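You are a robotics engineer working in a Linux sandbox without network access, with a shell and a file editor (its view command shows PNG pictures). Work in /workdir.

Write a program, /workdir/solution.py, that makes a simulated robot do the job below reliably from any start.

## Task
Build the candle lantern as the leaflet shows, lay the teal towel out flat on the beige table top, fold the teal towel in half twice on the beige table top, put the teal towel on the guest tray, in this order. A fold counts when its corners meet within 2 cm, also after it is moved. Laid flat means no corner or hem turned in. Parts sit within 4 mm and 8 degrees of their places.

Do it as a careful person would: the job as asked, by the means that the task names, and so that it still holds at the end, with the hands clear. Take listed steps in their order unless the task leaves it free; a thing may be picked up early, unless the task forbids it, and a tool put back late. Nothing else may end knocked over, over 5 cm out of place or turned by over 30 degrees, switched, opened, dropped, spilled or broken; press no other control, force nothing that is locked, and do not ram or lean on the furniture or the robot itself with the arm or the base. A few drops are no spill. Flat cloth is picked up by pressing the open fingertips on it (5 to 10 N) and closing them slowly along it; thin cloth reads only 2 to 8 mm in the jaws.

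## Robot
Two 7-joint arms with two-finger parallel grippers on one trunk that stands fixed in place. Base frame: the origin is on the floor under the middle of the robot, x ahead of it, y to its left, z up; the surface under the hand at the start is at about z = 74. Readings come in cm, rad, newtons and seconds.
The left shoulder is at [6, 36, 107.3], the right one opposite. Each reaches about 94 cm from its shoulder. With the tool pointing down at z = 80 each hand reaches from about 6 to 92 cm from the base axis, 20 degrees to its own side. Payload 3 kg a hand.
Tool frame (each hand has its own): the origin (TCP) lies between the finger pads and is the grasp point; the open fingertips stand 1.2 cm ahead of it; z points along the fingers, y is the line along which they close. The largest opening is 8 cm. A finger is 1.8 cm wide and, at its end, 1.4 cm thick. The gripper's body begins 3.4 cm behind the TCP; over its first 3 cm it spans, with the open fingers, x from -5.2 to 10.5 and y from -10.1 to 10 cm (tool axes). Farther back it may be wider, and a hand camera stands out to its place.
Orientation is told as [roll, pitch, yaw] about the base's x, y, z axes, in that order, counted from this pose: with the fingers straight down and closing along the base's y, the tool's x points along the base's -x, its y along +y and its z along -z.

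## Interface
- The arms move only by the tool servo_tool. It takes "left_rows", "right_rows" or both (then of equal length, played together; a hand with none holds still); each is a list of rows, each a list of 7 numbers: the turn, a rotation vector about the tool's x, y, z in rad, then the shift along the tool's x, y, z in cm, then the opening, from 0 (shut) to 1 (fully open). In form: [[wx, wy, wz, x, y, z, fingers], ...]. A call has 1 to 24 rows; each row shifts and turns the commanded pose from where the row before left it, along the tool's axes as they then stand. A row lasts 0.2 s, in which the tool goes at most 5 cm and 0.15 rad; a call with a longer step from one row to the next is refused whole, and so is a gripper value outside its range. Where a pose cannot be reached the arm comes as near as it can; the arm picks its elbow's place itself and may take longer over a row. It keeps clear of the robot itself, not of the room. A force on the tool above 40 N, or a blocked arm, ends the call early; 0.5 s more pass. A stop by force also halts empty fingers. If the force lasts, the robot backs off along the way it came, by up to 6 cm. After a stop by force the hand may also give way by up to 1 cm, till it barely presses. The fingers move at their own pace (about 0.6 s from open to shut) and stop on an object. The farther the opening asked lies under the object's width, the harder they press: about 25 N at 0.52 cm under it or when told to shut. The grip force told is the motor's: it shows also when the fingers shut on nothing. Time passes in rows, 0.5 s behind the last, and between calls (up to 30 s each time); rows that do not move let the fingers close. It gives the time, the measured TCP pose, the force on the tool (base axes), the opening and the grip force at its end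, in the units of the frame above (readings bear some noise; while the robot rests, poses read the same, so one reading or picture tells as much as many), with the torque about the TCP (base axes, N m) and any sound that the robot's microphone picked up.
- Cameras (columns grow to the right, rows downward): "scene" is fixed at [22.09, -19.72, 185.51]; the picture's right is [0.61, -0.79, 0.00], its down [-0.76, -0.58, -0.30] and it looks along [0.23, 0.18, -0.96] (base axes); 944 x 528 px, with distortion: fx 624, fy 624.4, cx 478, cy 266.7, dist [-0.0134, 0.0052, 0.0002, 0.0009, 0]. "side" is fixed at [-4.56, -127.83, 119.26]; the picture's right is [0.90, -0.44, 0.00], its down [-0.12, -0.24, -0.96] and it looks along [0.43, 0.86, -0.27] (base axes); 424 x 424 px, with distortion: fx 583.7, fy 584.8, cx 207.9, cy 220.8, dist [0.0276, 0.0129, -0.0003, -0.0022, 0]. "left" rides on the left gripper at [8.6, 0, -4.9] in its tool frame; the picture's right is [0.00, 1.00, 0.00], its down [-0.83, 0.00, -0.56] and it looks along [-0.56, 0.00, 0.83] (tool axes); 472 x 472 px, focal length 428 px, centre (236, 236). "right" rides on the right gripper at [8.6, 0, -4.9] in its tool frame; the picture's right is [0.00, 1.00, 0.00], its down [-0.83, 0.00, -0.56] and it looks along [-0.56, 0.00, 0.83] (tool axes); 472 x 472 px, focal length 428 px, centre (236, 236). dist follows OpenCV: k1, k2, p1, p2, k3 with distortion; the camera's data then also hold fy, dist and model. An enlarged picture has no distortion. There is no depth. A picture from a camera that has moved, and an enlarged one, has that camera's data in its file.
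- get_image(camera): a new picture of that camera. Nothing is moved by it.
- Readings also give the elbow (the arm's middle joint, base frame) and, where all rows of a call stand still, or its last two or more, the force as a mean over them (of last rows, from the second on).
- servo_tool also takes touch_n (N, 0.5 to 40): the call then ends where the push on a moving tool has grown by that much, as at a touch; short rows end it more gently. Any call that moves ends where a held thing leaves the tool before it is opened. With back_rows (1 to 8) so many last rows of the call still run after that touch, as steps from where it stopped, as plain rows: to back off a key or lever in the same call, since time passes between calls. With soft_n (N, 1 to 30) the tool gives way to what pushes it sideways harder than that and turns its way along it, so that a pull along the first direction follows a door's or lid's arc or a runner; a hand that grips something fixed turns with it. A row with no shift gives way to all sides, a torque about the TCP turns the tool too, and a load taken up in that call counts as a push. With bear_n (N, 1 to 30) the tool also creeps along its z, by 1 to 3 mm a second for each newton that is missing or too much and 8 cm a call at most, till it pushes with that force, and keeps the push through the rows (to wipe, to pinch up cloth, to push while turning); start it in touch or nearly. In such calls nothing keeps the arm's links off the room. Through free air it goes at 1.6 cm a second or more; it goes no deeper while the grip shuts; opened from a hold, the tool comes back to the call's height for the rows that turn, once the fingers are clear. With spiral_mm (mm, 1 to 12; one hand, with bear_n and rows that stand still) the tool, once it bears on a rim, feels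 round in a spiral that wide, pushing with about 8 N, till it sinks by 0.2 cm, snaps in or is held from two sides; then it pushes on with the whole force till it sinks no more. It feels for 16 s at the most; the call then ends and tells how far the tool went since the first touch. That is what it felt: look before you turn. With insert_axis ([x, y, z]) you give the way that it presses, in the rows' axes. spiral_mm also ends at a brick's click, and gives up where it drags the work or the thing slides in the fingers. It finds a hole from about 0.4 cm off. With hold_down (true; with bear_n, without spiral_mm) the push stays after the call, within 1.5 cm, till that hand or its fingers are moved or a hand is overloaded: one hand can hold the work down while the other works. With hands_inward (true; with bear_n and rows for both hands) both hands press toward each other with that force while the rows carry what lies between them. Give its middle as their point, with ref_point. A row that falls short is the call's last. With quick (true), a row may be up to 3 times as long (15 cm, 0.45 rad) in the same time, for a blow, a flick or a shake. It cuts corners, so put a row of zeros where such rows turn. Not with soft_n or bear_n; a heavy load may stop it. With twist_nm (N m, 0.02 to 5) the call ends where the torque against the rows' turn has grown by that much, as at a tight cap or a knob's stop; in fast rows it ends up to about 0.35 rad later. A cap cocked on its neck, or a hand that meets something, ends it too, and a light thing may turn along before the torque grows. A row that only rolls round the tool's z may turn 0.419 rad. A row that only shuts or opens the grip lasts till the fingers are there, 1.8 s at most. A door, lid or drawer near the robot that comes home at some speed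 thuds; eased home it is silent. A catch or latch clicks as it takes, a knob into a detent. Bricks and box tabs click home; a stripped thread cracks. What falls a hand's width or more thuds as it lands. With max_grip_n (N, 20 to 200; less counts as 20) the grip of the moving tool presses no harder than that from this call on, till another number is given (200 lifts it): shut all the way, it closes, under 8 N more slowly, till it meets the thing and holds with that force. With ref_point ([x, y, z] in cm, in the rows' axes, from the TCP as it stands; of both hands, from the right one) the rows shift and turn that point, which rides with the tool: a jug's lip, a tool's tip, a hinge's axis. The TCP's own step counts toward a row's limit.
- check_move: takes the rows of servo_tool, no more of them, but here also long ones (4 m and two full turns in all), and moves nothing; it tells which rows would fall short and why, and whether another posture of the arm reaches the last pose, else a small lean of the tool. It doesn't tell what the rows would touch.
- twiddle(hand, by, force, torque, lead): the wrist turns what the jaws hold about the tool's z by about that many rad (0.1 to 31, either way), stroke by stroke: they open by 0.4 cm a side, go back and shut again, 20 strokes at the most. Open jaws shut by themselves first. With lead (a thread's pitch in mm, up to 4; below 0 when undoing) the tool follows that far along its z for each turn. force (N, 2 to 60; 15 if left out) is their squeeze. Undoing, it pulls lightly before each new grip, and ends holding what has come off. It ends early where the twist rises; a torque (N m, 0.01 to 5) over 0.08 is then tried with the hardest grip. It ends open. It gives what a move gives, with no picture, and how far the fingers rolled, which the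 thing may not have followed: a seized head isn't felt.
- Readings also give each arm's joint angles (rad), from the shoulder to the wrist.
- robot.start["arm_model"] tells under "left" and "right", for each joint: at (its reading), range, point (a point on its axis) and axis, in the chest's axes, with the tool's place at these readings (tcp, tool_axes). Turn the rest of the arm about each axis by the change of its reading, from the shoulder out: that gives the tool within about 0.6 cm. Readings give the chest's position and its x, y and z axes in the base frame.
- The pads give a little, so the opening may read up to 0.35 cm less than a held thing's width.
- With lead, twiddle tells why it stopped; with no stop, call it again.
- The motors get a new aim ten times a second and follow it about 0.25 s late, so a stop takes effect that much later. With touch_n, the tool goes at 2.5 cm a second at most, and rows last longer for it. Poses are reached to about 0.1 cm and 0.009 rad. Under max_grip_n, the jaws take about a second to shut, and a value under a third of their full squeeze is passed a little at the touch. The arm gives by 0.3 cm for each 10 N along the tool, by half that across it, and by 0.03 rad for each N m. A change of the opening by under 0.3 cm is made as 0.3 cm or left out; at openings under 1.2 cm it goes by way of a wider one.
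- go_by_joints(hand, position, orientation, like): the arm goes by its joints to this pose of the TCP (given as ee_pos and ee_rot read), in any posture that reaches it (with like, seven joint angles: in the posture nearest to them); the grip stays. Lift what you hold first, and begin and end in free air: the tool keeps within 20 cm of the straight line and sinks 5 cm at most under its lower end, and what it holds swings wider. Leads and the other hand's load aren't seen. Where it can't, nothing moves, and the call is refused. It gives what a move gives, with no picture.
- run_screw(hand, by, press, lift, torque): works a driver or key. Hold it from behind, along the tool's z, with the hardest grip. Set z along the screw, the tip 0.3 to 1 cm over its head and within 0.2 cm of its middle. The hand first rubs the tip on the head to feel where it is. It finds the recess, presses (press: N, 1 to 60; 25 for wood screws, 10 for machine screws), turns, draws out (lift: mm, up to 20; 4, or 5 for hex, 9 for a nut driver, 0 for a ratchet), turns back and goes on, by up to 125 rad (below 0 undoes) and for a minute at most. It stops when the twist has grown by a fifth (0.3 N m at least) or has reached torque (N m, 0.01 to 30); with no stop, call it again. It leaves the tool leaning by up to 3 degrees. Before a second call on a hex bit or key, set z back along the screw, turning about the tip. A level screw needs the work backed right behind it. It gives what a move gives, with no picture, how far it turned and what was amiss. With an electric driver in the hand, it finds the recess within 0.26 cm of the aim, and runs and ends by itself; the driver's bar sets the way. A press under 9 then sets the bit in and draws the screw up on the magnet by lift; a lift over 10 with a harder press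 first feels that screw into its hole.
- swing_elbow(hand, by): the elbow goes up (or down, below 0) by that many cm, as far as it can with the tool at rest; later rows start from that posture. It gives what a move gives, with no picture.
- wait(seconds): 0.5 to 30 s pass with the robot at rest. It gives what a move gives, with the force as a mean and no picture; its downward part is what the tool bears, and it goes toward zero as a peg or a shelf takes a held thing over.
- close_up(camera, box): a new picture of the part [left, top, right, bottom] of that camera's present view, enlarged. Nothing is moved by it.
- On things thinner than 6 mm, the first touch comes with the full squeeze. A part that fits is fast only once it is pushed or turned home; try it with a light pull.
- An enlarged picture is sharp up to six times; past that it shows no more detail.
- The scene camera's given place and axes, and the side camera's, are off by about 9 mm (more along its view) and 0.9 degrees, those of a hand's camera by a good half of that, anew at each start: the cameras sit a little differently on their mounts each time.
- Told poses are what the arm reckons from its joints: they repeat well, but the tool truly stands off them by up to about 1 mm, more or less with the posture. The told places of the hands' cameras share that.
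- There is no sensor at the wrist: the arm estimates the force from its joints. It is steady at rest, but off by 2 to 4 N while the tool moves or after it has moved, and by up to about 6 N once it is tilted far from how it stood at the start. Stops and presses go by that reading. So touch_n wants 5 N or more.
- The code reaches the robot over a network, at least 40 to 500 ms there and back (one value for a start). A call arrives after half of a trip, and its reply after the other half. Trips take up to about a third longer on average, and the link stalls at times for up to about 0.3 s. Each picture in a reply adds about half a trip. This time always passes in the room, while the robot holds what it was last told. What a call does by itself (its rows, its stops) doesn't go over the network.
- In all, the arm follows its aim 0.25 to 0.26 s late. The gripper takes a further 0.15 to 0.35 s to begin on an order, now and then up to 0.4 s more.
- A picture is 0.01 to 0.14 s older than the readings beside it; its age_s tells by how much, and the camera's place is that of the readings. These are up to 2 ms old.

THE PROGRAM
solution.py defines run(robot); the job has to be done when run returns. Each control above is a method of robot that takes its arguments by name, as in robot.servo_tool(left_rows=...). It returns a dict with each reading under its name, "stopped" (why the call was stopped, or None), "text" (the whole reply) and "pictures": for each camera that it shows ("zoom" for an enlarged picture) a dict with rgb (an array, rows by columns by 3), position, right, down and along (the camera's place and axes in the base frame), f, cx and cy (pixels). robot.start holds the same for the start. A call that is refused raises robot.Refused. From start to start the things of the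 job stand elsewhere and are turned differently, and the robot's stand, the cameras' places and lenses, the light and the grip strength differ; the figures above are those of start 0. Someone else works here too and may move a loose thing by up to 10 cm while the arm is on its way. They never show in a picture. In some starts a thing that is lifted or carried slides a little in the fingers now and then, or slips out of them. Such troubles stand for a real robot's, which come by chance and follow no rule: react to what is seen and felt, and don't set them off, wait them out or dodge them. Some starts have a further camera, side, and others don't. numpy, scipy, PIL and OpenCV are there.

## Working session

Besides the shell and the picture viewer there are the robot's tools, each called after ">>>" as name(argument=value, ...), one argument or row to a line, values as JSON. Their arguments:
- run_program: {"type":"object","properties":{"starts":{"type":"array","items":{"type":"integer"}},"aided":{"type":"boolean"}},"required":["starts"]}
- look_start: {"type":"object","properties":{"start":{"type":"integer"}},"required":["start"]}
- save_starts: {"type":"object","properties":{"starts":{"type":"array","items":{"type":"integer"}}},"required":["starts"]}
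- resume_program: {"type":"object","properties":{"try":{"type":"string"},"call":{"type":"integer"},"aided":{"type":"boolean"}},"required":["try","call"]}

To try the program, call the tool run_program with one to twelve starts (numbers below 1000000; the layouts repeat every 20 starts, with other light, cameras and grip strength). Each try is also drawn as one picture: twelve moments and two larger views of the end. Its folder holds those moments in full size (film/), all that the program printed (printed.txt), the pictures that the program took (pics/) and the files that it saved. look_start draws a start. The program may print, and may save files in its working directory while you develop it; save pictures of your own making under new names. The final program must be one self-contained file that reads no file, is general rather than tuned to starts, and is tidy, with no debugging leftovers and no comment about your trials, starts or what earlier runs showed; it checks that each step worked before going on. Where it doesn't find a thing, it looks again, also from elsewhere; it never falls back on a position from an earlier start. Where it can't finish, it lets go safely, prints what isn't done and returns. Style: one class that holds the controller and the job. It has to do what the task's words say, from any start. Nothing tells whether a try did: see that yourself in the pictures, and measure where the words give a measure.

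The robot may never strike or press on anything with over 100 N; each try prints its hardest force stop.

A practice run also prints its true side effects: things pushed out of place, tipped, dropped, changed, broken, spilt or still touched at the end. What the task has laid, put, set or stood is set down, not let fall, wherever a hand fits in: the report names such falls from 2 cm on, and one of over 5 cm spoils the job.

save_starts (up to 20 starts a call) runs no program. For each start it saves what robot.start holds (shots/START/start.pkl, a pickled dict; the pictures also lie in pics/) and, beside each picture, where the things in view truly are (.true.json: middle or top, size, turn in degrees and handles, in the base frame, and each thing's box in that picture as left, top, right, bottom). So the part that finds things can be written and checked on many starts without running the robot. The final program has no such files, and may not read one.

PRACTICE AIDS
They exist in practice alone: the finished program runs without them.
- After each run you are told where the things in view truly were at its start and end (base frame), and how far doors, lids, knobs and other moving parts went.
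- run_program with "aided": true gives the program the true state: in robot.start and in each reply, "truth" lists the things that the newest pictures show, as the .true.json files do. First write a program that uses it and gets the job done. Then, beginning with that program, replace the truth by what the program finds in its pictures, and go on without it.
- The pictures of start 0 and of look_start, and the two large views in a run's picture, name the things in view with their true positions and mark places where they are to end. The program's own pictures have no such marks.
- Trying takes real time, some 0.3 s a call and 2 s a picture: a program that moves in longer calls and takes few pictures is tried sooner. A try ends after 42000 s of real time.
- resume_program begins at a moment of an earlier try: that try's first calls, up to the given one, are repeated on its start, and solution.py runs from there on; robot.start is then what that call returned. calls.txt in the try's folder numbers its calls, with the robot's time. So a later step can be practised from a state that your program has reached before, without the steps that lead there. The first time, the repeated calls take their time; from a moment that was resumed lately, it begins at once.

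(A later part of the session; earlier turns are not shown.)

```bash
cd /workdir && wc -l src/main.py dev/*.py && sed -n 1,280p src/main.py
```

```text
  1140 src/main.py
    27 dev/b1.py
    72 dev/b2.py
    66 dev/base.py
   199 dev/cloth.py
    15 dev/e1.py
    65 dev/e10.py
    65 dev/e11.py
    68 dev/e12.py
    17 dev/e2.py
    33 dev/e3.py
    19 dev/e4.py
    33 dev/e5.py
    16 dev/e6.py
    58 dev/e7.py
    63 dev/e8.py
    53 dev/e9.py
     8 dev/fk.py
   103 dev/lant.py
     6 dev/runner.py
    90 dev/spy.py
     1 dev/stamp.py
     2 dev/x1.py
    29 dev/x10.py
    24 dev/x11.py
    55 dev/x12.py
    29 dev/x13.py
    45 dev/x14.py
    48 dev/x15.py
    27 dev/x16.py
    22 dev/x17.py
    11 dev/x2.py
    44 dev/x3.py
    21 dev/x4.py
    31 dev/x5.py
    63 dev/x6.py
    20 dev/x7.py
    24 dev/x8.py
    38 dev/x9.py
  2750 total
"""Builds the candle lantern, lays the teal towel flat, folds it twice and puts it on the guest tray.

Lengths are in cm and angles in rad, in the robot's base frame. Things are found with the two hand
cameras. A step that goes wrong raises RuntimeError; the job then looks again and repeats the step.
"""
import itertools
import math
from types import SimpleNamespace as Record

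import cv2
import numpy as np
from scipy import ndimage
from scipy.optimize import least_squares
from scipy.spatial.transform import Rotation

HANDS = ("left", "right")
SIDE = {"left": 1, "right": -1}
OTHER = {"left": "right", "right": "left"}
OPEN = 8.0
TABLE = 74.0
CELL = 0.2                                      # grid of the maps of the table
GRID_X, GRID_Y = np.arange(14, 104, CELL), np.arange(-76, 76, CELL)

# In the leaflet's order. Heights count from the part's foot, but seat and lip (the highest thing
# that the foot must pass on its way in) count from the table.
PARTS = {
    "cup": Record(radii=(2.9, 2.65), height=2.2, grip=2.3, seat=0.6, lip=1.6),
    "candle": Record(radii=(1.85,), height=5.2, grip=4.2, seat=1.0, lip=2.8),
    "chimney": Record(radii=(2.6, 2.37), height=8.4, grip=6.6, seat=0.95, lip=6.5),
}
POCKET = Record(radii=(2.975,), height=1.55)
TRAY = Record(length=35.0, width=22.0, height=2.2, floor=0.6, pocket=13.5, bay=-3.5, bay_size=(26.5, 20.6))
LEAFLET = Record(width=42.0, height=26.5, depth=19.3, lean=0.49)
TOWEL = Record(length=44.6, width=29.5, thick=0.55)
TUNE = Record(psi=-0.15, near=0.6, far=-0.1, margin=4.6, end=5.0, apex=10.4, gape=3.2, extra=1.5, drift=0.0)


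def vec(*values):
    return np.array(values, float)


def unit(v):
    return v / (np.linalg.norm(v) + 1e-9)


def across(v):
    return vec(-v[1], v[0])


def heading(v):
    return math.atan2(v[1], v[0])


def wrap(angle):
    return (angle + math.pi) % (2 * math.pi) - math.pi


def above(xy, height):
    return vec(xy[0], xy[1], TABLE + height)


def attitude(yaw=0.0, pitch=0.0, roll=0.0):
    """The tool's axes, as columns, for an orientation as the robot tells it."""
    return Rotation.from_euler("xyz", [roll, pitch, yaw]).as_matrix() @ np.diag([-1.0, 1.0, -1.0])


def tilted(axes, way, angle):
    """The axes turned so that the wrist leans by that angle toward a level direction."""
    return Rotation.from_rotvec(angle * vec(*across(way), 0)).as_matrix() @ axes


def on_tips(point, axes, opening=None):
    """The pose that has the middle of the fingertips at a point."""
    return point - 1.2 * axes[:, 2], axes, opening


def yaw_of(axes):
    return wrap(heading(axes[:, 1]) - math.pi / 2)


def lattice(*ranges):
    return np.stack(np.meshgrid(*ranges, indexing="ij"), -1).reshape(-1, len(ranges))


def largest(mask):
    labels, count = ndimage.label(mask)
    return labels == 1 + np.argmax(np.bincount(labels.ravel())[1:]) if count else mask


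def cells(mask):
    return np.argwhere(mask) * CELL + (GRID_X[0], GRID_Y[0])


def rectangle(points):
    """The smallest rectangle round the points: its middle, length, width and long axis."""
    middle, (length, width), angle = cv2.minAreaRect(points.astype(np.float32))
    axis = vec(math.cos(math.radians(angle)), math.sin(math.radians(angle)))
    if length < width:
        length, width, axis = width, length, across(axis)
    return Record(middle=vec(*middle), length=length + CELL, width=width + CELL, axis=axis)


# Points on the open fingers, and on the gripper's body, camera and wrist, in tool axes.
FINGERS = lattice([-0.9, 0.9], [-5.4, 5.4], [1.2, -1])
HULL = np.vstack([
    lattice(np.linspace(-5.2, 4, 5), np.linspace(-10.2, 10.2, 9), [-3.4, -7, -11]),
    lattice(np.linspace(6, 11, 3), [-3.5, 0, 3.5], [-3.4, -7, -11]),
    lattice([-7, 0, 7], [-7, 0, 7], [-16, -22, -28]),
])


class Job:
    def __init__(self, robot):
        self.robot = robot
        self.state = {}
        self.pose = {}
        self.opening = dict.fromkeys(HANDS, OPEN)
        self.mount = {hand: np.zeros(6) for hand in HANDS}    # how far each camera sits off its told place
        self.wood = {}                                        # the table's colour in each camera
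        self.places = {}                                      # where the foot of each lantern part is
        self.last_seen = {}
        self.held = dict.fromkeys(HANDS)
        self.tray = self.pocket = self.leaflet = self.heap = None
        self.near = self.wall = None                          # the table's near and left edges
        self.note(robot.start)

    # ------------------------------------------------------------------ moving

    def note(self, reply):
        self.state.update(reply)
        for hand in HANDS:
            roll, pitch, yaw = self.state[hand + "_ee_rot"]
            self.pose[hand] = (vec(*self.state[hand + "_ee_pos"]), attitude(yaw, pitch, roll))

    def at(self, hand):
        return self.pose[hand][0]

    def gap(self, hand):
        return self.state[hand + "_finger_gap"]

    def play(self, steps, **options):
        """Plays each hand's list of (position, axes, opening), a row each; returns why it stopped."""
        count = len(next(iter(steps.values())))
        before = dict(self.pose)
        for first in range(0, count, 24):
            rows = {}
            for hand, poses in steps.items():
                rows[hand + "_rows"] = []
                for position, axes, opening in poses[first:first + 24]:
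                    old_position, old_axes = before[hand]
                    turn = Rotation.from_matrix(old_axes.T @ axes).as_rotvec()
                    shift = old_axes.T @ (position - old_position)
                    rows[hand + "_rows"].append([*turn.tolist(), *shift.tolist(), float(opening / OPEN)])
                    before[hand], self.opening[hand] = (position, axes), opening
            reply = self.robot.servo_tool(**rows, **options)
            self.note(reply)
            if reply["stopped"]:
                return reply["stopped"]
        return None

    def move(self, paths, speed=4.6, **options):
        """Takes each hand through its waypoints (position, axes, opening); what is left out stays.

        speed is in cm a row. With touch_n it returns whether the hand touched something.
        """
        if "left" in paths and self.wall and self.state["left_elbow"][1] > max(39, self.wall - 15):
            self.raise_elbow()
        keys = [{hand: (*self.pose[hand], self.opening[hand]) for hand in paths}]
        for index in range(max(map(len, paths.values()))):
            key = {}
            for hand, path in paths.items():
                given = path[index] if index < len(path) else ()
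                key[hand] = tuple(old if new is None else new
                                  for old, new in itertools.zip_longest(keys[-1][hand], given))
            keys.append(key)
        spans = [max(max(np.linalg.norm(b[hand][0] - a[hand][0]) / speed,
                         Rotation.from_matrix(a[hand][1].T @ b[hand][1]).magnitude() / 0.14, 1e-3)
                     for hand in paths) for a, b in zip(keys, keys[1:])]
        marks = np.r_[0, np.cumsum(spans)]
        weights = np.ones(math.ceil(marks[-1] + 1))
        weights[[0, -1]] = 0.5
        steps = {hand: [] for hand in paths}
        for mark in np.cumsum(weights) / weights.sum() * marks[-1]:
            index = int(np.clip(np.searchsorted(marks, mark) - 1, 0, len(spans) - 1))
            share = (mark - marks[index]) / spans[index]
            for hand in paths:
                (start, axes, _), (end, end_axes, opening) = keys[index][hand], keys[index + 1][hand]
                turn = Rotation.from_rotvec(Rotation.from_matrix(axes.T @ end_axes).as_rotvec() * share)
                steps[hand].append((start + (end - start) * share, axes @ turn.as_matrix(), opening))
        stopped = self.play(steps, **options)
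        if stopped and "as was asked" not in stopped:
            raise RuntimeError(stopped)
        return bool(stopped)

    def raise_elbow(self):
        """Brings the left elbow back over its shoulder, away from the wall."""
        try:
            self.note(self.robot.swing_elbow(hand="left", by=15))
        except self.robot.Refused:
            pass

    def rise(self, hands, by, speed=3.0):
        self.move({hand: [(self.at(hand) + (0, 0, by),)] for hand in hands}, speed)

    def travel(self, goals, height=20.0):
        """Takes each hand to its (position, axes, opening), going up before it goes across."""
        self.move({hand: [(above(self.at(hand), max(self.at(hand)[2] - TABLE, min(height, goal[0][2] - TABLE))),), goal]
                   for hand, goal in goals.items()})

    def fingers(self, hands, openings, **options):
        return self.play({hand: [(*self.pose[hand], opening) for opening in openings] for hand in hands}, **options)

    def park(self, hand):
        """Lifts a hand out of the way and gives its arm a plain posture, the elbow over the shoulder."""
        home = vec(58, min(self.wall - 15, 42) if hand == "left" else -38, TABLE + 44)
        if hand == "left" and self.at(hand)[0] < 46:
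            self.travel({hand: (vec(54, self.at(hand)[1] + 4, max(self.at(hand)[2], TABLE + 18)),)}, 13)
        if np.linalg.norm(self.at(hand) - home) > 2:
            self.travel({hand: (home, attitude(), OPEN)})
        if abs(self.state[hand + "_joint angles"][2]) > 0.3:
            swing = -SIDE[hand] * heading(home[:2] - (6, 36 * SIDE[hand]))
            try:
                self.note(self.robot.go_by_joints(hand=hand, position=home.tolist(), orientation=[0, 0, 0],
                                                  like=[swing, -0.1, 0, 2.1, 0, 1.1, swing]))
            except self.robot.Refused:
                pass

    @staticmethod
    def strain(hand, position, axes):
        """How far a pose lies outside what the arm reaches with ease; 0 inside."""
        shoulder, forward = vec(6, 36 * SIDE[hand], 107.3), axes[:, 2]
        arm = position - 20.7 * forward - shoulder
        reach = np.linalg.norm(arm - 8.8 * unit(arm - (arm @ forward) * forward))
        roll = wrap(SIDE[hand] * (yaw_of(axes) - heading(arm)) + 0.8)
        return max(0, 23 - reach, reach - 70.5, -SIDE[hand] * position[1] - 23) + 10 * max(0, abs(roll) - 2.6)

    def room(self, position, axes, ignore=None):
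        """The least distance between the open gripper at a pose and the things round it."""
        points = position + np.vstack([FINGERS, HULL]) @ axes.T
        xy, height = points[:, :2], points[:, 2] - TABLE
        gaps = [height[len(FINGERS):] + 0.5, self.wall - points[:, 1],
                np.maximum(np.linalg.norm(xy - self.pocket[:2], axis=1) - 4, height - 10)]
        for name, foot in self.places.items():
            if name != ignore:
                gaps.append(np.maximum(np.linalg.norm(xy - foot[:2], axis=1) - PARTS[name].radii[0] - 0.7,
                                       points[:, 2] - foot[2] - PARTS[name].height + 0.7))
        along, side = np.abs((xy - self.tray.middle) @ np.c_[self.tray.axis, across(self.tray.axis)]).T
        gaps.append(np.max([along - TRAY.length / 2, side - TRAY.width / 2, height - TRAY.height + 0.7], 0))
        depth, side = ((xy - self.leaflet.foot) @ np.c_[self.leaflet.back, across(self.leaflet.back)]).T
        gaps.append(np.max([np.abs(side) - LEAFLET.width / 2, depth - LEAFLET.depth, height - LEAFLET.height,
                            height * math.sin(LEAFLET.lean) - depth * math.cos(LEAFLET.lean)], 0))
        return min(map(np.min, gaps))

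    def stance(self, hand, position, yaws, pitches=(0, 0.15, -0.15, 0.3, 0.45), ignore=None):
        """The best axes for working at a position; yaws maps each allowed yaw to what it costs."""
        choices = []
        for (yaw, cost), pitch in itertools.product(yaws.items(), pitches):
            axes = attitude(yaw, pitch)
            cost += 2 * abs(pitch) + 2 * self.strain(hand, position, axes)
            cost += 2 * max(0, 2 - self.room(position, axes, ignore))
            choices.append(Record(cost=cost, axes=axes, yaw=yaw, pitch=pitch))
        return min(choices, key=lambda choice: choice.cost)

    @staticmethod
    def viewpoint(target, height, pitch, yaw=0.0):
        """The open hand's pose from which its camera, so high over a point, has that point in the middle."""
        axes = attitude(yaw, pitch)
        sight = axes @ (-0.561, 0, 0.828)
        return target + sight * height / sight[2] - axes @ (8.6, 0, -4.9), axes, OPEN

    def overlook(self, hand, spot, height, pitch):
        """A viewpoint over a spot on the table; a lower and more slanting one where the arm needs it."""
        poses = [self.viewpoint(above(spot, 0), height - 20 * less, pitch - less) for less in np.arange(0, 0.55, 0.1)]
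        for position, _, _ in poses:
            position[1] = SIDE[hand] * max(SIDE[hand] * position[1], -14)
        return min(poses, key=lambda pose: self.strain(hand, pose[0] + (2, 0, 1), pose[1]))

    # ------------------------------------------------------------------ seeing

    def look(self, hand):
```

```bash
cd /workdir && sed -n 280,700p src/main.py
```

```text
    def look(self, hand):
        """A picture with its colour gradients, its colours relative to the wood, and where no finger is."""
        picture = self.robot.get_image(camera=hand)["pictures"][hand]
        rgb = picture["rgb"].astype(np.float32)
        red, green, blue = cv2.split(np.log(cv2.GaussianBlur(rgb, (0, 0), 0.9) + 8))
        tint = np.dstack([red - green, blue - green, green])
        if hand not in self.wood:
            self.wood[hand] = np.median(tint[(tint[..., 0] > 0.05) & (tint[..., 1] < -0.2)
                                             & (green >= np.median(green))], 0)
        smooth = np.log(cv2.GaussianBlur(rgb, (0, 0), 1.2) + 20)
        free = np.ones(green.shape, np.float32)
        slot = int(max(0, 18 * self.gap(hand) - 25))
        free[355:, :236 - slot] = free[355:, 236 + slot:] = 0
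        return Record(hand=hand, picture=picture, tint=tint - self.wood[hand], free=free,
                      slopes=[cv2.Sobel(smooth, -1, dx, 1 - dx, scale=0.125) for dx in (1, 0)])

    def in_camera(self, view, points, mount=None):
        """Points of the base frame in the camera's own axes."""
        mount = self.mount[view.hand] if mount is None else mount
        axes = np.array([view.picture[name] for name in ("right", "down", "along")], float)
        origin = view.picture["position"] + mount[:3] @ axes
        return (points - origin) @ (Rotation.from_rotvec(mount[3:]).as_matrix() @ axes).T

    def pixels(self, view, points):
        local = self.in_camera(view, points)
        centre = view.picture["cx"], view.picture["cy"]
        return (view.picture["f"] * local[..., :2] / np.maximum(local[..., 2:], 1) + centre).astype(np.float32)

    def chart(self, view, height):
        """A view as a map of the level plane at that height: three layers of colour, and where it saw."""
        pixels = self.pixels(view, lattice(GRID_X, GRID_Y, [TABLE + height])).reshape(len(GRID_X), -1, 2)
        seen = cv2.remap(view.free, pixels, None, cv2.INTER_LINEAR) > 0.99
        return *cv2.split(cv2.remap(view.tint, pixels, None, cv2.INTER_LINEAR)), seen

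    def ring_scores(self, view, radii, centres, angles):
        """How clearly the view shows level circles of these radii round each centre, from 0 to 1."""
        spokes = np.c_[np.cos(angles), np.sin(angles), 0 * angles]
        ring = np.vstack([radius * spokes for radius in radii])
        tangents = np.cross((0, 0, 0.02), ring)
        scores = []
        for batch in np.array_split(centres, 1 + len(centres) // 5000):
            pixels = self.pixels(view, batch[:, None] + ring)
            way = self.pixels(view, batch[:, None] + ring + tangents) - pixels
            way /= np.linalg.norm(way, axis=-1, keepdims=True) + 1e-9
            slope_u, slope_v = (cv2.remap(slope, pixels, None, cv2.INTER_LINEAR) for slope in view.slopes)
            edge = np.maximum(0, np.linalg.norm(slope_u * way[..., 1:] - slope_v * way[..., :1], axis=-1)
                              - np.linalg.norm(slope_u * way[..., :1] + slope_v * way[..., 1:], axis=-1))
            scores.append((edge / (edge + 0.025)).mean(1))
        return np.concatenate(scores)

    def fit_ring(self, view, radii, guess, span, depth=0.0, angles=np.linspace(0, 2 * math.pi, 48, endpoint=False)):
        """The centre of the best ring within span of a guess (and depth of its height), and its score."""
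        step = 0.1
        for _ in range(3):
            centres = guess + lattice(*(np.arange(-round(s / step), round(s / step) + 1) * step
                                        for s in (span, span, depth)))
            scores = self.ring_scores(view, radii, centres, angles)
            guess, span, depth, step = centres[scores.argmax()], step, min(depth, step), step / 3
        return guess, scores.max()

    def calibrate(self, hand, radii, centre, views):
        """Finds how the camera sits on its mount from views of one ring at a known height."""
        sightings = []
        for view in views:
            seen, score = self.fit_ring(view, radii, centre, 1.8, 1.0)
            if score > 0.4:
                sightings.append((view, self.in_camera(view, seen)))

        def misfit(unknowns):
            parts = [unknowns[:3] / 0.35, unknowns[3:6] / 0.006]
            for view, seen in sightings:
                local = self.in_camera(view, vec(*unknowns[6:], centre[2]), unknowns[:6])
                parts.append((local[:2] - seen[:2] * local[2] / seen[2]) / (0.01 + 0.001 * seen[2]))
                parts.append([(local[2] - seen[2]) / (0.05 + 0.0006 * seen[2] ** 2)])
            return np.concatenate(parts)

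        if len(sightings) < 3:
            return False
        fit = least_squares(misfit, np.r_[np.zeros(6), centre[:2]], x_scale=[1, 1, 1, 0.02, 0.02, 0.02, 1, 1])
        if np.abs(fit.fun).max() > 5:
            return False
        self.mount[hand] = fit.x[:6]
        return True

    def views_from(self, hand, poses):
        for pose in poses:
            self.travel({hand: pose})
            yield self.look(hand)

    def find_tray(self):
        """Finds the dark tray and the pocket at its far end; returns the view that showed them."""
        spots = [(55, -40), (50, -50), (62, -30), (48, -25), (66, -48)]
        if self.tray:
            spots.insert(0, self.tray.middle)
        for view in self.views_from("right", [self.overlook("right", spot, 55, 0.3) for spot in spots]):
            red, blue, light, seen = self.chart(view, TRAY.height)
            dark = ndimage.binary_closing(seen & (red + blue > 0.13) & (red > 0) & (light < -0.35), iterations=2)
            dark = largest(ndimage.binary_opening(ndimage.binary_fill_holes(dark), iterations=3))
            if not dark.any():
                continue
            tray = rectangle(cells(dark))
            if abs(tray.length - TRAY.length) < 2.5 and abs(tray.width - TRAY.width) < 2.5:
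                tray.axis *= np.sign(tray.axis[0])
                self.tray = tray
                self.pocket = above(tray.middle + TRAY.pocket * tray.axis, POCKET.height)
                return view
        raise RuntimeError("the tray was not found")

    def find_edges(self, views):
        """Finds the table's near and left edges, where the wood gives way to grey."""
        greys = []
        for view in views:
            red, blue, _, seen = self.chart(view, 0)
            greys.append(np.ma.masked_array(blue - red, ~seen))
        grey = np.ma.mean(np.ma.stack(greys), 0)

        def edge(band, axis, places, outward):
            profile = np.where(band.count(axis) > 25, np.ma.median(band, axis).filled(0), np.nan)
            shown = ~np.isnan(profile)
            wood = largest(ndimage.binary_closing(shown & (np.nan_to_num(profile) < 0.09), iterations=3))
            return outward * np.max(outward * places[wood])

        self.near = edge(grey[:, GRID_Y > self.tray.middle[1] + 15], 1, GRID_X, -1)
        self.wall = edge(grey[(GRID_X > self.near + 2) & (GRID_X < self.near + 32)], 0, GRID_Y, 1)

    def find_leaflet(self, views, least):
        """Finds the foot of the standing leaflet: a line with wood before it and paper behind it."""
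        votes = 0
        for view in views:
            red, blue, _, seen = self.chart(view, 0)
            paper = (blue - red > 0.3) & (red + blue / 2 > -0.12)
            votes = votes + seen * (1.0 * paper - (np.abs(blue - red) < 0.12))
        votes = np.sign(votes).astype(np.float32)[::2, ::2]
        offsets = lattice(*[np.arange(-65, 66) * 2 * CELL] * 2)
        best = (0, None, None)
        for angle in np.radians(np.arange(-30, 31, 1.5)):
            back = vec(math.cos(angle), math.sin(angle))
            depth, side = offsets @ back, np.abs(offsets @ across(back)) - LEAFLET.width / 2
            inside = (depth > 0) & (depth < 2) & (side < 0)
            kernel = (2.0 * inside - ((np.abs(depth) < 2) & (side < 3))).reshape(131, 131)
            scores = cv2.filter2D(votes, -1, kernel / np.abs(kernel).sum(), borderType=cv2.BORDER_CONSTANT)
            row, column = np.unravel_index(scores.argmax(), scores.shape)
            if scores.max() > best[0]:
                best = scores.max(), vec(GRID_X[2 * row], GRID_Y[2 * column]), back
        if best[0] > least:
            self.leaflet = Record(foot=best[1], back=best[2])

    def find_parts(self, names, views):
        """Finds standing parts by their rims, which agree between the views only at the right height."""
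        ground = lattice(np.arange(self.near + 1, self.near + 58, 0.3), np.arange(-62, self.wall, 0.3))
        shape = (len(np.unique(ground[:, 0])), -1)
        angles = np.linspace(0, 2 * math.pi, 20, endpoint=False)
        depth, side = ((ground - self.leaflet.foot) @ np.c_[self.leaflet.back, across(self.leaflet.back)]).T
        barred = (np.linalg.norm(ground - self.pocket[:2], axis=1) < 5) | ((depth > -1) & (np.abs(side) < LEAFLET.width / 2))
        found = {}
        for name in names:
            part = PARTS[name]
            centres = np.c_[ground, np.full(len(ground), TABLE + part.height)]
            total, count = np.zeros(len(ground)), np.zeros(len(ground))
            for view in views:
                inner = ndimage.minimum_filter(view.free, 41, mode="constant")
                column, row = np.clip(self.pixels(view, centres), 0, len(inner) - 1).astype(int).T
                seen = inner[row, column] > 0
                if seen.any():
                    scores = np.zeros(len(ground))
                    scores[seen] = self.ring_scores(view, part.radii[:1], centres[seen], angles)
                    total += seen * np.log(ndimage.maximum_filter(scores.reshape(shape), 3).ravel() + 0.02)
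                    count += seen
            scores = np.exp((total + math.log(0.4)) / (count + 1))
            scores[(count < 2) | barred] = 0
            for other, foot in {**self.places, **found}.items():
                if other in found or other not in names:
                    scores[np.linalg.norm(ground - foot[:2], axis=1) < 4] = 0
            if scores.max() > 0.5:
                found[name] = above(ground[scores.argmax()], 0)
        self.places.update(found)
        return found

    def part_views(self):
        """Views of the left part of the table, where the lantern's parts are laid out."""
        left = min(self.wall - 22, 43)
        spots = [(20, left - 14), (20, left), (32, left - 3), (32, left - 17)]
        return list(self.views_from("left", [self.overlook("left", (self.near + x, y), 52, 0.45) for x, y in spots]))

    def survey(self):
        """Finds the tray, the table's edges, the leaflet and the parts, and calibrates both cameras."""
        self.travel({"left": self.viewpoint(above((46, 28), 0), 56, 0.5)})
        far_view = self.find_tray()
        self.find_edges([self.look("left")])
        views = self.part_views()
        self.find_edges(views)
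        for shift, least in ((0, 0.6), (8, 0.55), (-8, 0.45)):
            spot = self.near + 34 + shift, self.tray.middle[1] + 26
            views += self.views_from("right", [self.overlook("right", spot, 52, 0.3)])
            self.find_leaflet(views, least)
            if self.leaflet:
                break
        else:
            raise RuntimeError("the leaflet was not found")
        self.find_parts(list(PARTS), views[:4])
        for _ in range(3):
            poses = [self.viewpoint(self.pocket, *stance)
                     for stance in ((19, 0.4, 0), (10, 0, 0), (13, 0, 1.3), (18, 0, 0.2), (13, 0, -1.5))]
            poses = [pose for pose in poses if self.strain("right", *pose[:2]) < 1]
            if self.calibrate("right", POCKET.radii, self.pocket, [far_view, *self.views_from("right", poses)]):
                break
            far_view = self.find_tray()
        else:
            raise RuntimeError("the tray's pocket was not found")
        self.find_tray()
        self.park("right")
        for name in sorted(self.places, key=lambda name: np.linalg.norm(self.places[name][:2] - (55, 25))):
            rim = self.places[name] + (0, 0, PARTS[name].height)
            poses = [self.viewpoint(rim, 20, *stance) for stance in ((0.2, -1.0), (0.2, 0), (0.2, 1.0), (0, 0.5))]
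            poses = [pose for pose in poses if self.strain("left", *pose[:2]) < 1 and self.room(*pose[:2]) > 2]
            if len(poses) > 2 and self.calibrate("left", PARTS[name].radii, rim, list(self.views_from("left", poses[:3]))):
                break

    def find_towel(self, view, height=0.4):
        """The towel's outline in a view: its points, area and rectangle, and its tips, sharpest first."""
        red, blue, _, seen = self.chart(view, height)
        mask = ndimage.binary_opening(seen & (red + blue / 2 < -0.15) & (red < -0.2))
        mask = largest(ndimage.binary_fill_holes(ndimage.binary_closing(mask, iterations=2)))
        points = cells(mask)
        if len(points) * CELL ** 2 < 15:
            return None
        disc = cv2.getStructuringElement(cv2.MORPH_ELLIPSE, (25, 25)).astype(np.float32)
        angles = 360 * cv2.filter2D((mask | ~seen).astype(np.float32), -1, disc / disc.sum())
        rim = mask & ~ndimage.binary_erosion(mask) & (angles < max(155, angles[mask].min() + 10))
        tips = []
        for angle, point in sorted(zip(angles[rim], cells(rim)), key=lambda pair: pair[0]):
            if all(np.linalg.norm(point - tip.point) > 2.6 for tip in tips):
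                inward = unit(points[np.linalg.norm(points - point, axis=1) < 4.5].mean(0) - point)
                tips.append(Record(point=point, inward=inward, angle=float(angle)))
        return Record(points=points, area=len(points) * CELL ** 2, tips=tips, box=rectangle(points), view=view,
                      whole=not (ndimage.binary_dilation(mask, iterations=3) & ~seen).any())

    def hem_score(self, view, start, end):
        """The share of the way between two points along which the view shows an unbroken hem."""
        shares, offsets = lattice(np.linspace(0.08, 0.92, 50), np.arange(-2.5, 2.55, 0.1)).T
        points = start + np.outer(shares, end - start) + np.outer(offsets, unit(across(end - start)))
        pixels = self.pixels(view, np.c_[points, np.full(len(points), TABLE + 0.8)]).reshape(50, -1, 2)
        strip = cv2.remap(view.tint, pixels, None, cv2.INTER_LINEAR)
        steps = np.linalg.norm(ndimage.gaussian_filter(strip, (0.8, 1, 0), order=(0, 1, 0)), axis=2)
        best = np.zeros(steps.shape[1])
        for row in np.clip(steps / 0.02 - 0.5, 0, 1):
            best = ndimage.maximum_filter1d(best, 5) + row
        return best.max() / len(steps)

    # ------------------------------------------------------------------ the lantern

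    def sight_ring(self, hand, radii, guess, axes):
        """Hovers over a ring and measures its centre, always from the same place in the tool's axes."""
        for _ in range(3):
            self.travel({hand: (guess - axes @ (2.5, 0, 13), axes)})
            view = self.look(hand)
            centre, score = self.fit_ring(view, radii, guess, 2.0)
            if score < 0.45:
                return None, view
            if np.linalg.norm(centre - guess) < 0.8:
                break
            guess = centre
        return centre, view

    def foot_offset(self, view, name):
        """How far along the tool's x a held part's foot stands, by the arc that faces the camera."""
        part, (position, axes) = PARTS[name], self.pose[view.hand]
        angles = heading(axes[:, 0]) + np.linspace(-1.15, 1.15, 48)
        foot, score = self.fit_ring(view, part.radii[:1], position - (0, 0, part.grip), 0.9, angles=angles)
        return (foot - position)[:2] @ axes[:2, 0] if score > 0.4 else None

    def search(self, name):
        """Looks for a part that is not where it was: round that place, then all over the table."""
        sweeps = [("left", [(self.near + x, self.wall - y) for x in (10, 24, 36) for y in (22, 38)]),
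                  ("right", [(self.near + x, self.tray.middle[1] + y) for y in (44, 22, 2) for x in (10, 24, 36)])]
        if name in self.last_seen:
            spot = self.last_seen.pop(name)[:2]
            spot[1] = min(spot[1], self.wall - 20)
            sweeps.insert(0, ("left" if spot[1] > 5 else "right", spot + [(0, -6), (0, 5), (9, 0)]))
        for hand, spots in sweeps:
            self.park(OTHER[hand])
            poses = [self.overlook(hand, (max(x, 40), y), 50, 0.45 if x > 36 else 0.7) for x, y in spots]
            if self.find_parts([name], list(self.views_from(hand, poses))):
                return
        raise RuntimeError(f"the {name} was not found standing")

    def part_stance(self, hand, name, foot, pitches):
        yaws = {yaw: 0.4 * abs(yaw) for yaw in np.arange(-1.8, 1.81, 0.2)}
        return self.stance(hand, foot + (0, 0, PARTS[name].grip), yaws, pitches, ignore=name)

    def pick(self, hand, name):
        """Takes a part by its sides and lifts it gently. It looks twice on the way down."""
        part, foot = PARTS[name], self.places[name]
        stance = self.part_stance(hand, name, foot, (0, 0.15, 0.3, 0.45, -0.15) if hand == "left" else (0,))
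        self.opening[hand] = OPEN
        rim, _ = self.sight_ring(hand, part.radii, foot + (0, 0, part.height), stance.axes)
        if rim is not None:
            self.move({hand: [(rim + (0, 0, 6),), (rim + (0, 0, 3),)]}, 3)
            nearer, score = self.fit_ring(self.look(hand), part.radii, rim, 1.0)
        if rim is None or score < 0.4 or np.linalg.norm(nearer - rim) > 0.6:
            self.last_seen[name] = self.places.pop(name)
            raise RuntimeError(f"the {name} is no longer where it was")
        self.places[name] = foot = rim - (0, 0, part.height)
        grip = foot + (0, 0, part.grip)
        if self.move({hand: [(grip,)]}, 0.5, touch_n=9) and self.at(hand)[2] > grip[2] + 0.4:
            raise RuntimeError(f"the fingers met something on the way down to the {name}")
        self.fingers([hand], [0])
        if not -0.6 < self.gap(hand) - 2 * part.radii[0] < 0.3:
            raise RuntimeError(f"the fingers missed the {name}")
        self.held[hand] = name
        expected = (foot - self.at(hand))[:2] @ self.pose[hand][1][:2, 0]
        seen = self.foot_offset(self.look(hand), name) if hand == "right" else None
        self.rise([hand], 8, 1.0)
        del self.places[name]
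        return Record(pitch=stance.pitch, bias=seen - expected if seen is not None and abs(seen - expected) < 0.35 else 0)

    def free_spot(self, hands):
        """A place on the table, away from the other things, that these hands reach."""
        def freedom(xy):
            gaps = [np.linalg.norm(xy - foot[:2]) - 9 for foot in self.places.values()]
            gaps.append(np.linalg.norm(self.heap - xy, axis=1).min() - 5)
            gaps += [4 - 2 * self.strain(hand, above(xy, height), attitude()) for hand in hands for height in (3, 20)]
            return min(gaps) - 0.02 * np.linalg.norm(xy - self.at(hands[0])[:2]) - 0.2 * max(0, xy[1] - 14)

        spots = lattice(self.near + np.arange(7, 29, 2), np.arange(self.tray.middle[1] + 20, self.wall - 14, 2))
        return above(max(spots, key=freedom), 0)

    def set_down(self, hand, foot, pitch=0.0):
        name = self.held[hand]
        grip = foot + (0, 0, PARTS[name].grip)
        axes = self.part_stance(hand, name, foot, (pitch,)).axes
        self.travel({hand: (grip + (0, 0, 9), axes)})
        self.move({hand: [(grip + (0, 0, 1.5),)]}, 3)
        self.move({hand: [(grip - (0, 0, 0.6),)]}, 0.3, touch_n=6)
        self.fingers([hand], [OPEN])
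        self.held[hand], self.places[name] = None, foot
        self.rise([hand], 12)

    def insert(self, name, bias):
        """Lowers the held part into its seat, lets go once it is home, and checks how it stands."""
        part, cup = PARTS[name], PARTS["cup"]
        radii, height = (POCKET.radii, POCKET.height) if name == "cup" else (cup.radii, cup.seat + cup.height)
        axes = attitude()
        self.travel({"right": (above(self.pocket[:2] - 14 * self.tray.axis + (0, 15), part.grip + 9), axes)})
        for _ in range(4):
            target, view = self.sight_ring("right", radii, above(self.pocket, height), axes)
            if target is None:
                raise RuntimeError(f"the seat of the {name} is no longer where it was")
            self.pocket = above(target, POCKET.height)
            offset = self.foot_offset(view, name)
            if offset is None or abs(offset - bias) > 0.7:
                raise RuntimeError(f"the {name} has slid in the fingers")
            home = above(target - (offset - bias) * axes[:, 0], part.seat + part.grip)
            self.move({"right": [(above(home, part.lip + part.grip + 3),), (above(home, part.lip + part.grip + 1),)]}, 2.5)
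            self.move({"right": [(home - (0, 0, 0.5),)]}, 0.4, touch_n=6)
            if 0.35 < self.at("right")[2] - home[2] < 2.3:
                self.fingers(["right"], [0, 0], bear_n=8, spiral_mm=3)
            if abs(self.at("right")[2] - home[2]) < 0.35:
                break
            self.rise(["right"], part.lip + 1, 1.5)
        else:
            raise RuntimeError(f"the {name} does not go into its seat")
        self.fingers(["right"], [OPEN])
        self.held["right"], self.places[name] = None, above(target, part.seat)
        self.move({"right": [(above(self.at("right"), part.seat + part.height + 3),)]}, 2)
        if not self.seated(name):
            raise RuntimeError(f"the {name} does not stand in its seat")
        del self.places[name]

    def seated(self, name):
        part = PARTS[name]
        rim, _ = self.sight_ring("right", part.radii, above(self.pocket, part.seat + part.height), attitude())
        return rim is not None and np.linalg.norm((rim - self.pocket)[:2]) < 0.55

    def build_lantern(self):
        self.survey()
        self.heap = self.look_at_towel().points[::20]
        for name in PARTS:
            for _ in range(6):
                try:
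                    if name not in self.places:
                        self.search(name)
                    if self.strain("right", self.places[name] + (3, 3, 20), attitude()) > 0:
                        self.park("right")
                        pitch = self.pick("left", name).pitch
                        self.set_down("left", self.free_spot(HANDS), pitch)
                    self.park("left")
                    self.insert(name, self.pick("right", name).bias)
                    break
                except RuntimeError as trouble:
                    print(f"Setback: {trouble}")
                    self.let_go()
                    self.park("left")
                    self.find_tray()
            else:
                raise RuntimeError(f"the {name} could not be put in its place")

    # ------------------------------------------------------------------ handling cloth

    @property
    def bench(self):
        """The free stretch of table between the tray, the leaflet and the robot."""
        right = self.tray.middle[1] + (np.abs(self.tray.axis) @ (TRAY.width, TRAY.length)) / 2
        ends = [self.leaflet.foot + side * LEAFLET.width / 2 * across(self.leaflet.back) for side in (-1, 1)]
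        return Record(near=max(self.near + 1.3, 25.5), far=min(end[0] for end in ends), middle=max(0, right + 29.5))

    def look_at_towel(self, spot=None, height=58):
        """Looks for the towel with the right hand, moving on till it sees all of it."""
        self.park("left")
        middle = vec(max(self.near + 16.5, 42), self.bench.middle)
        spots = [middle if spot is None else spot, middle + (8, -25), middle + (8, 15), self.tray.middle]
        towel = None
        for _ in range(4):
            self.travel({"right": self.overlook("right", spots.pop(0) + (0.11 * height, 0), height, 0.4)})
            towel = self.find_towel(self.look("right")) or towel
            if towel and towel.whole:
                break
            if towel:
                spots.insert(0, towel.box.middle)
                height = 60
        if not towel:
```

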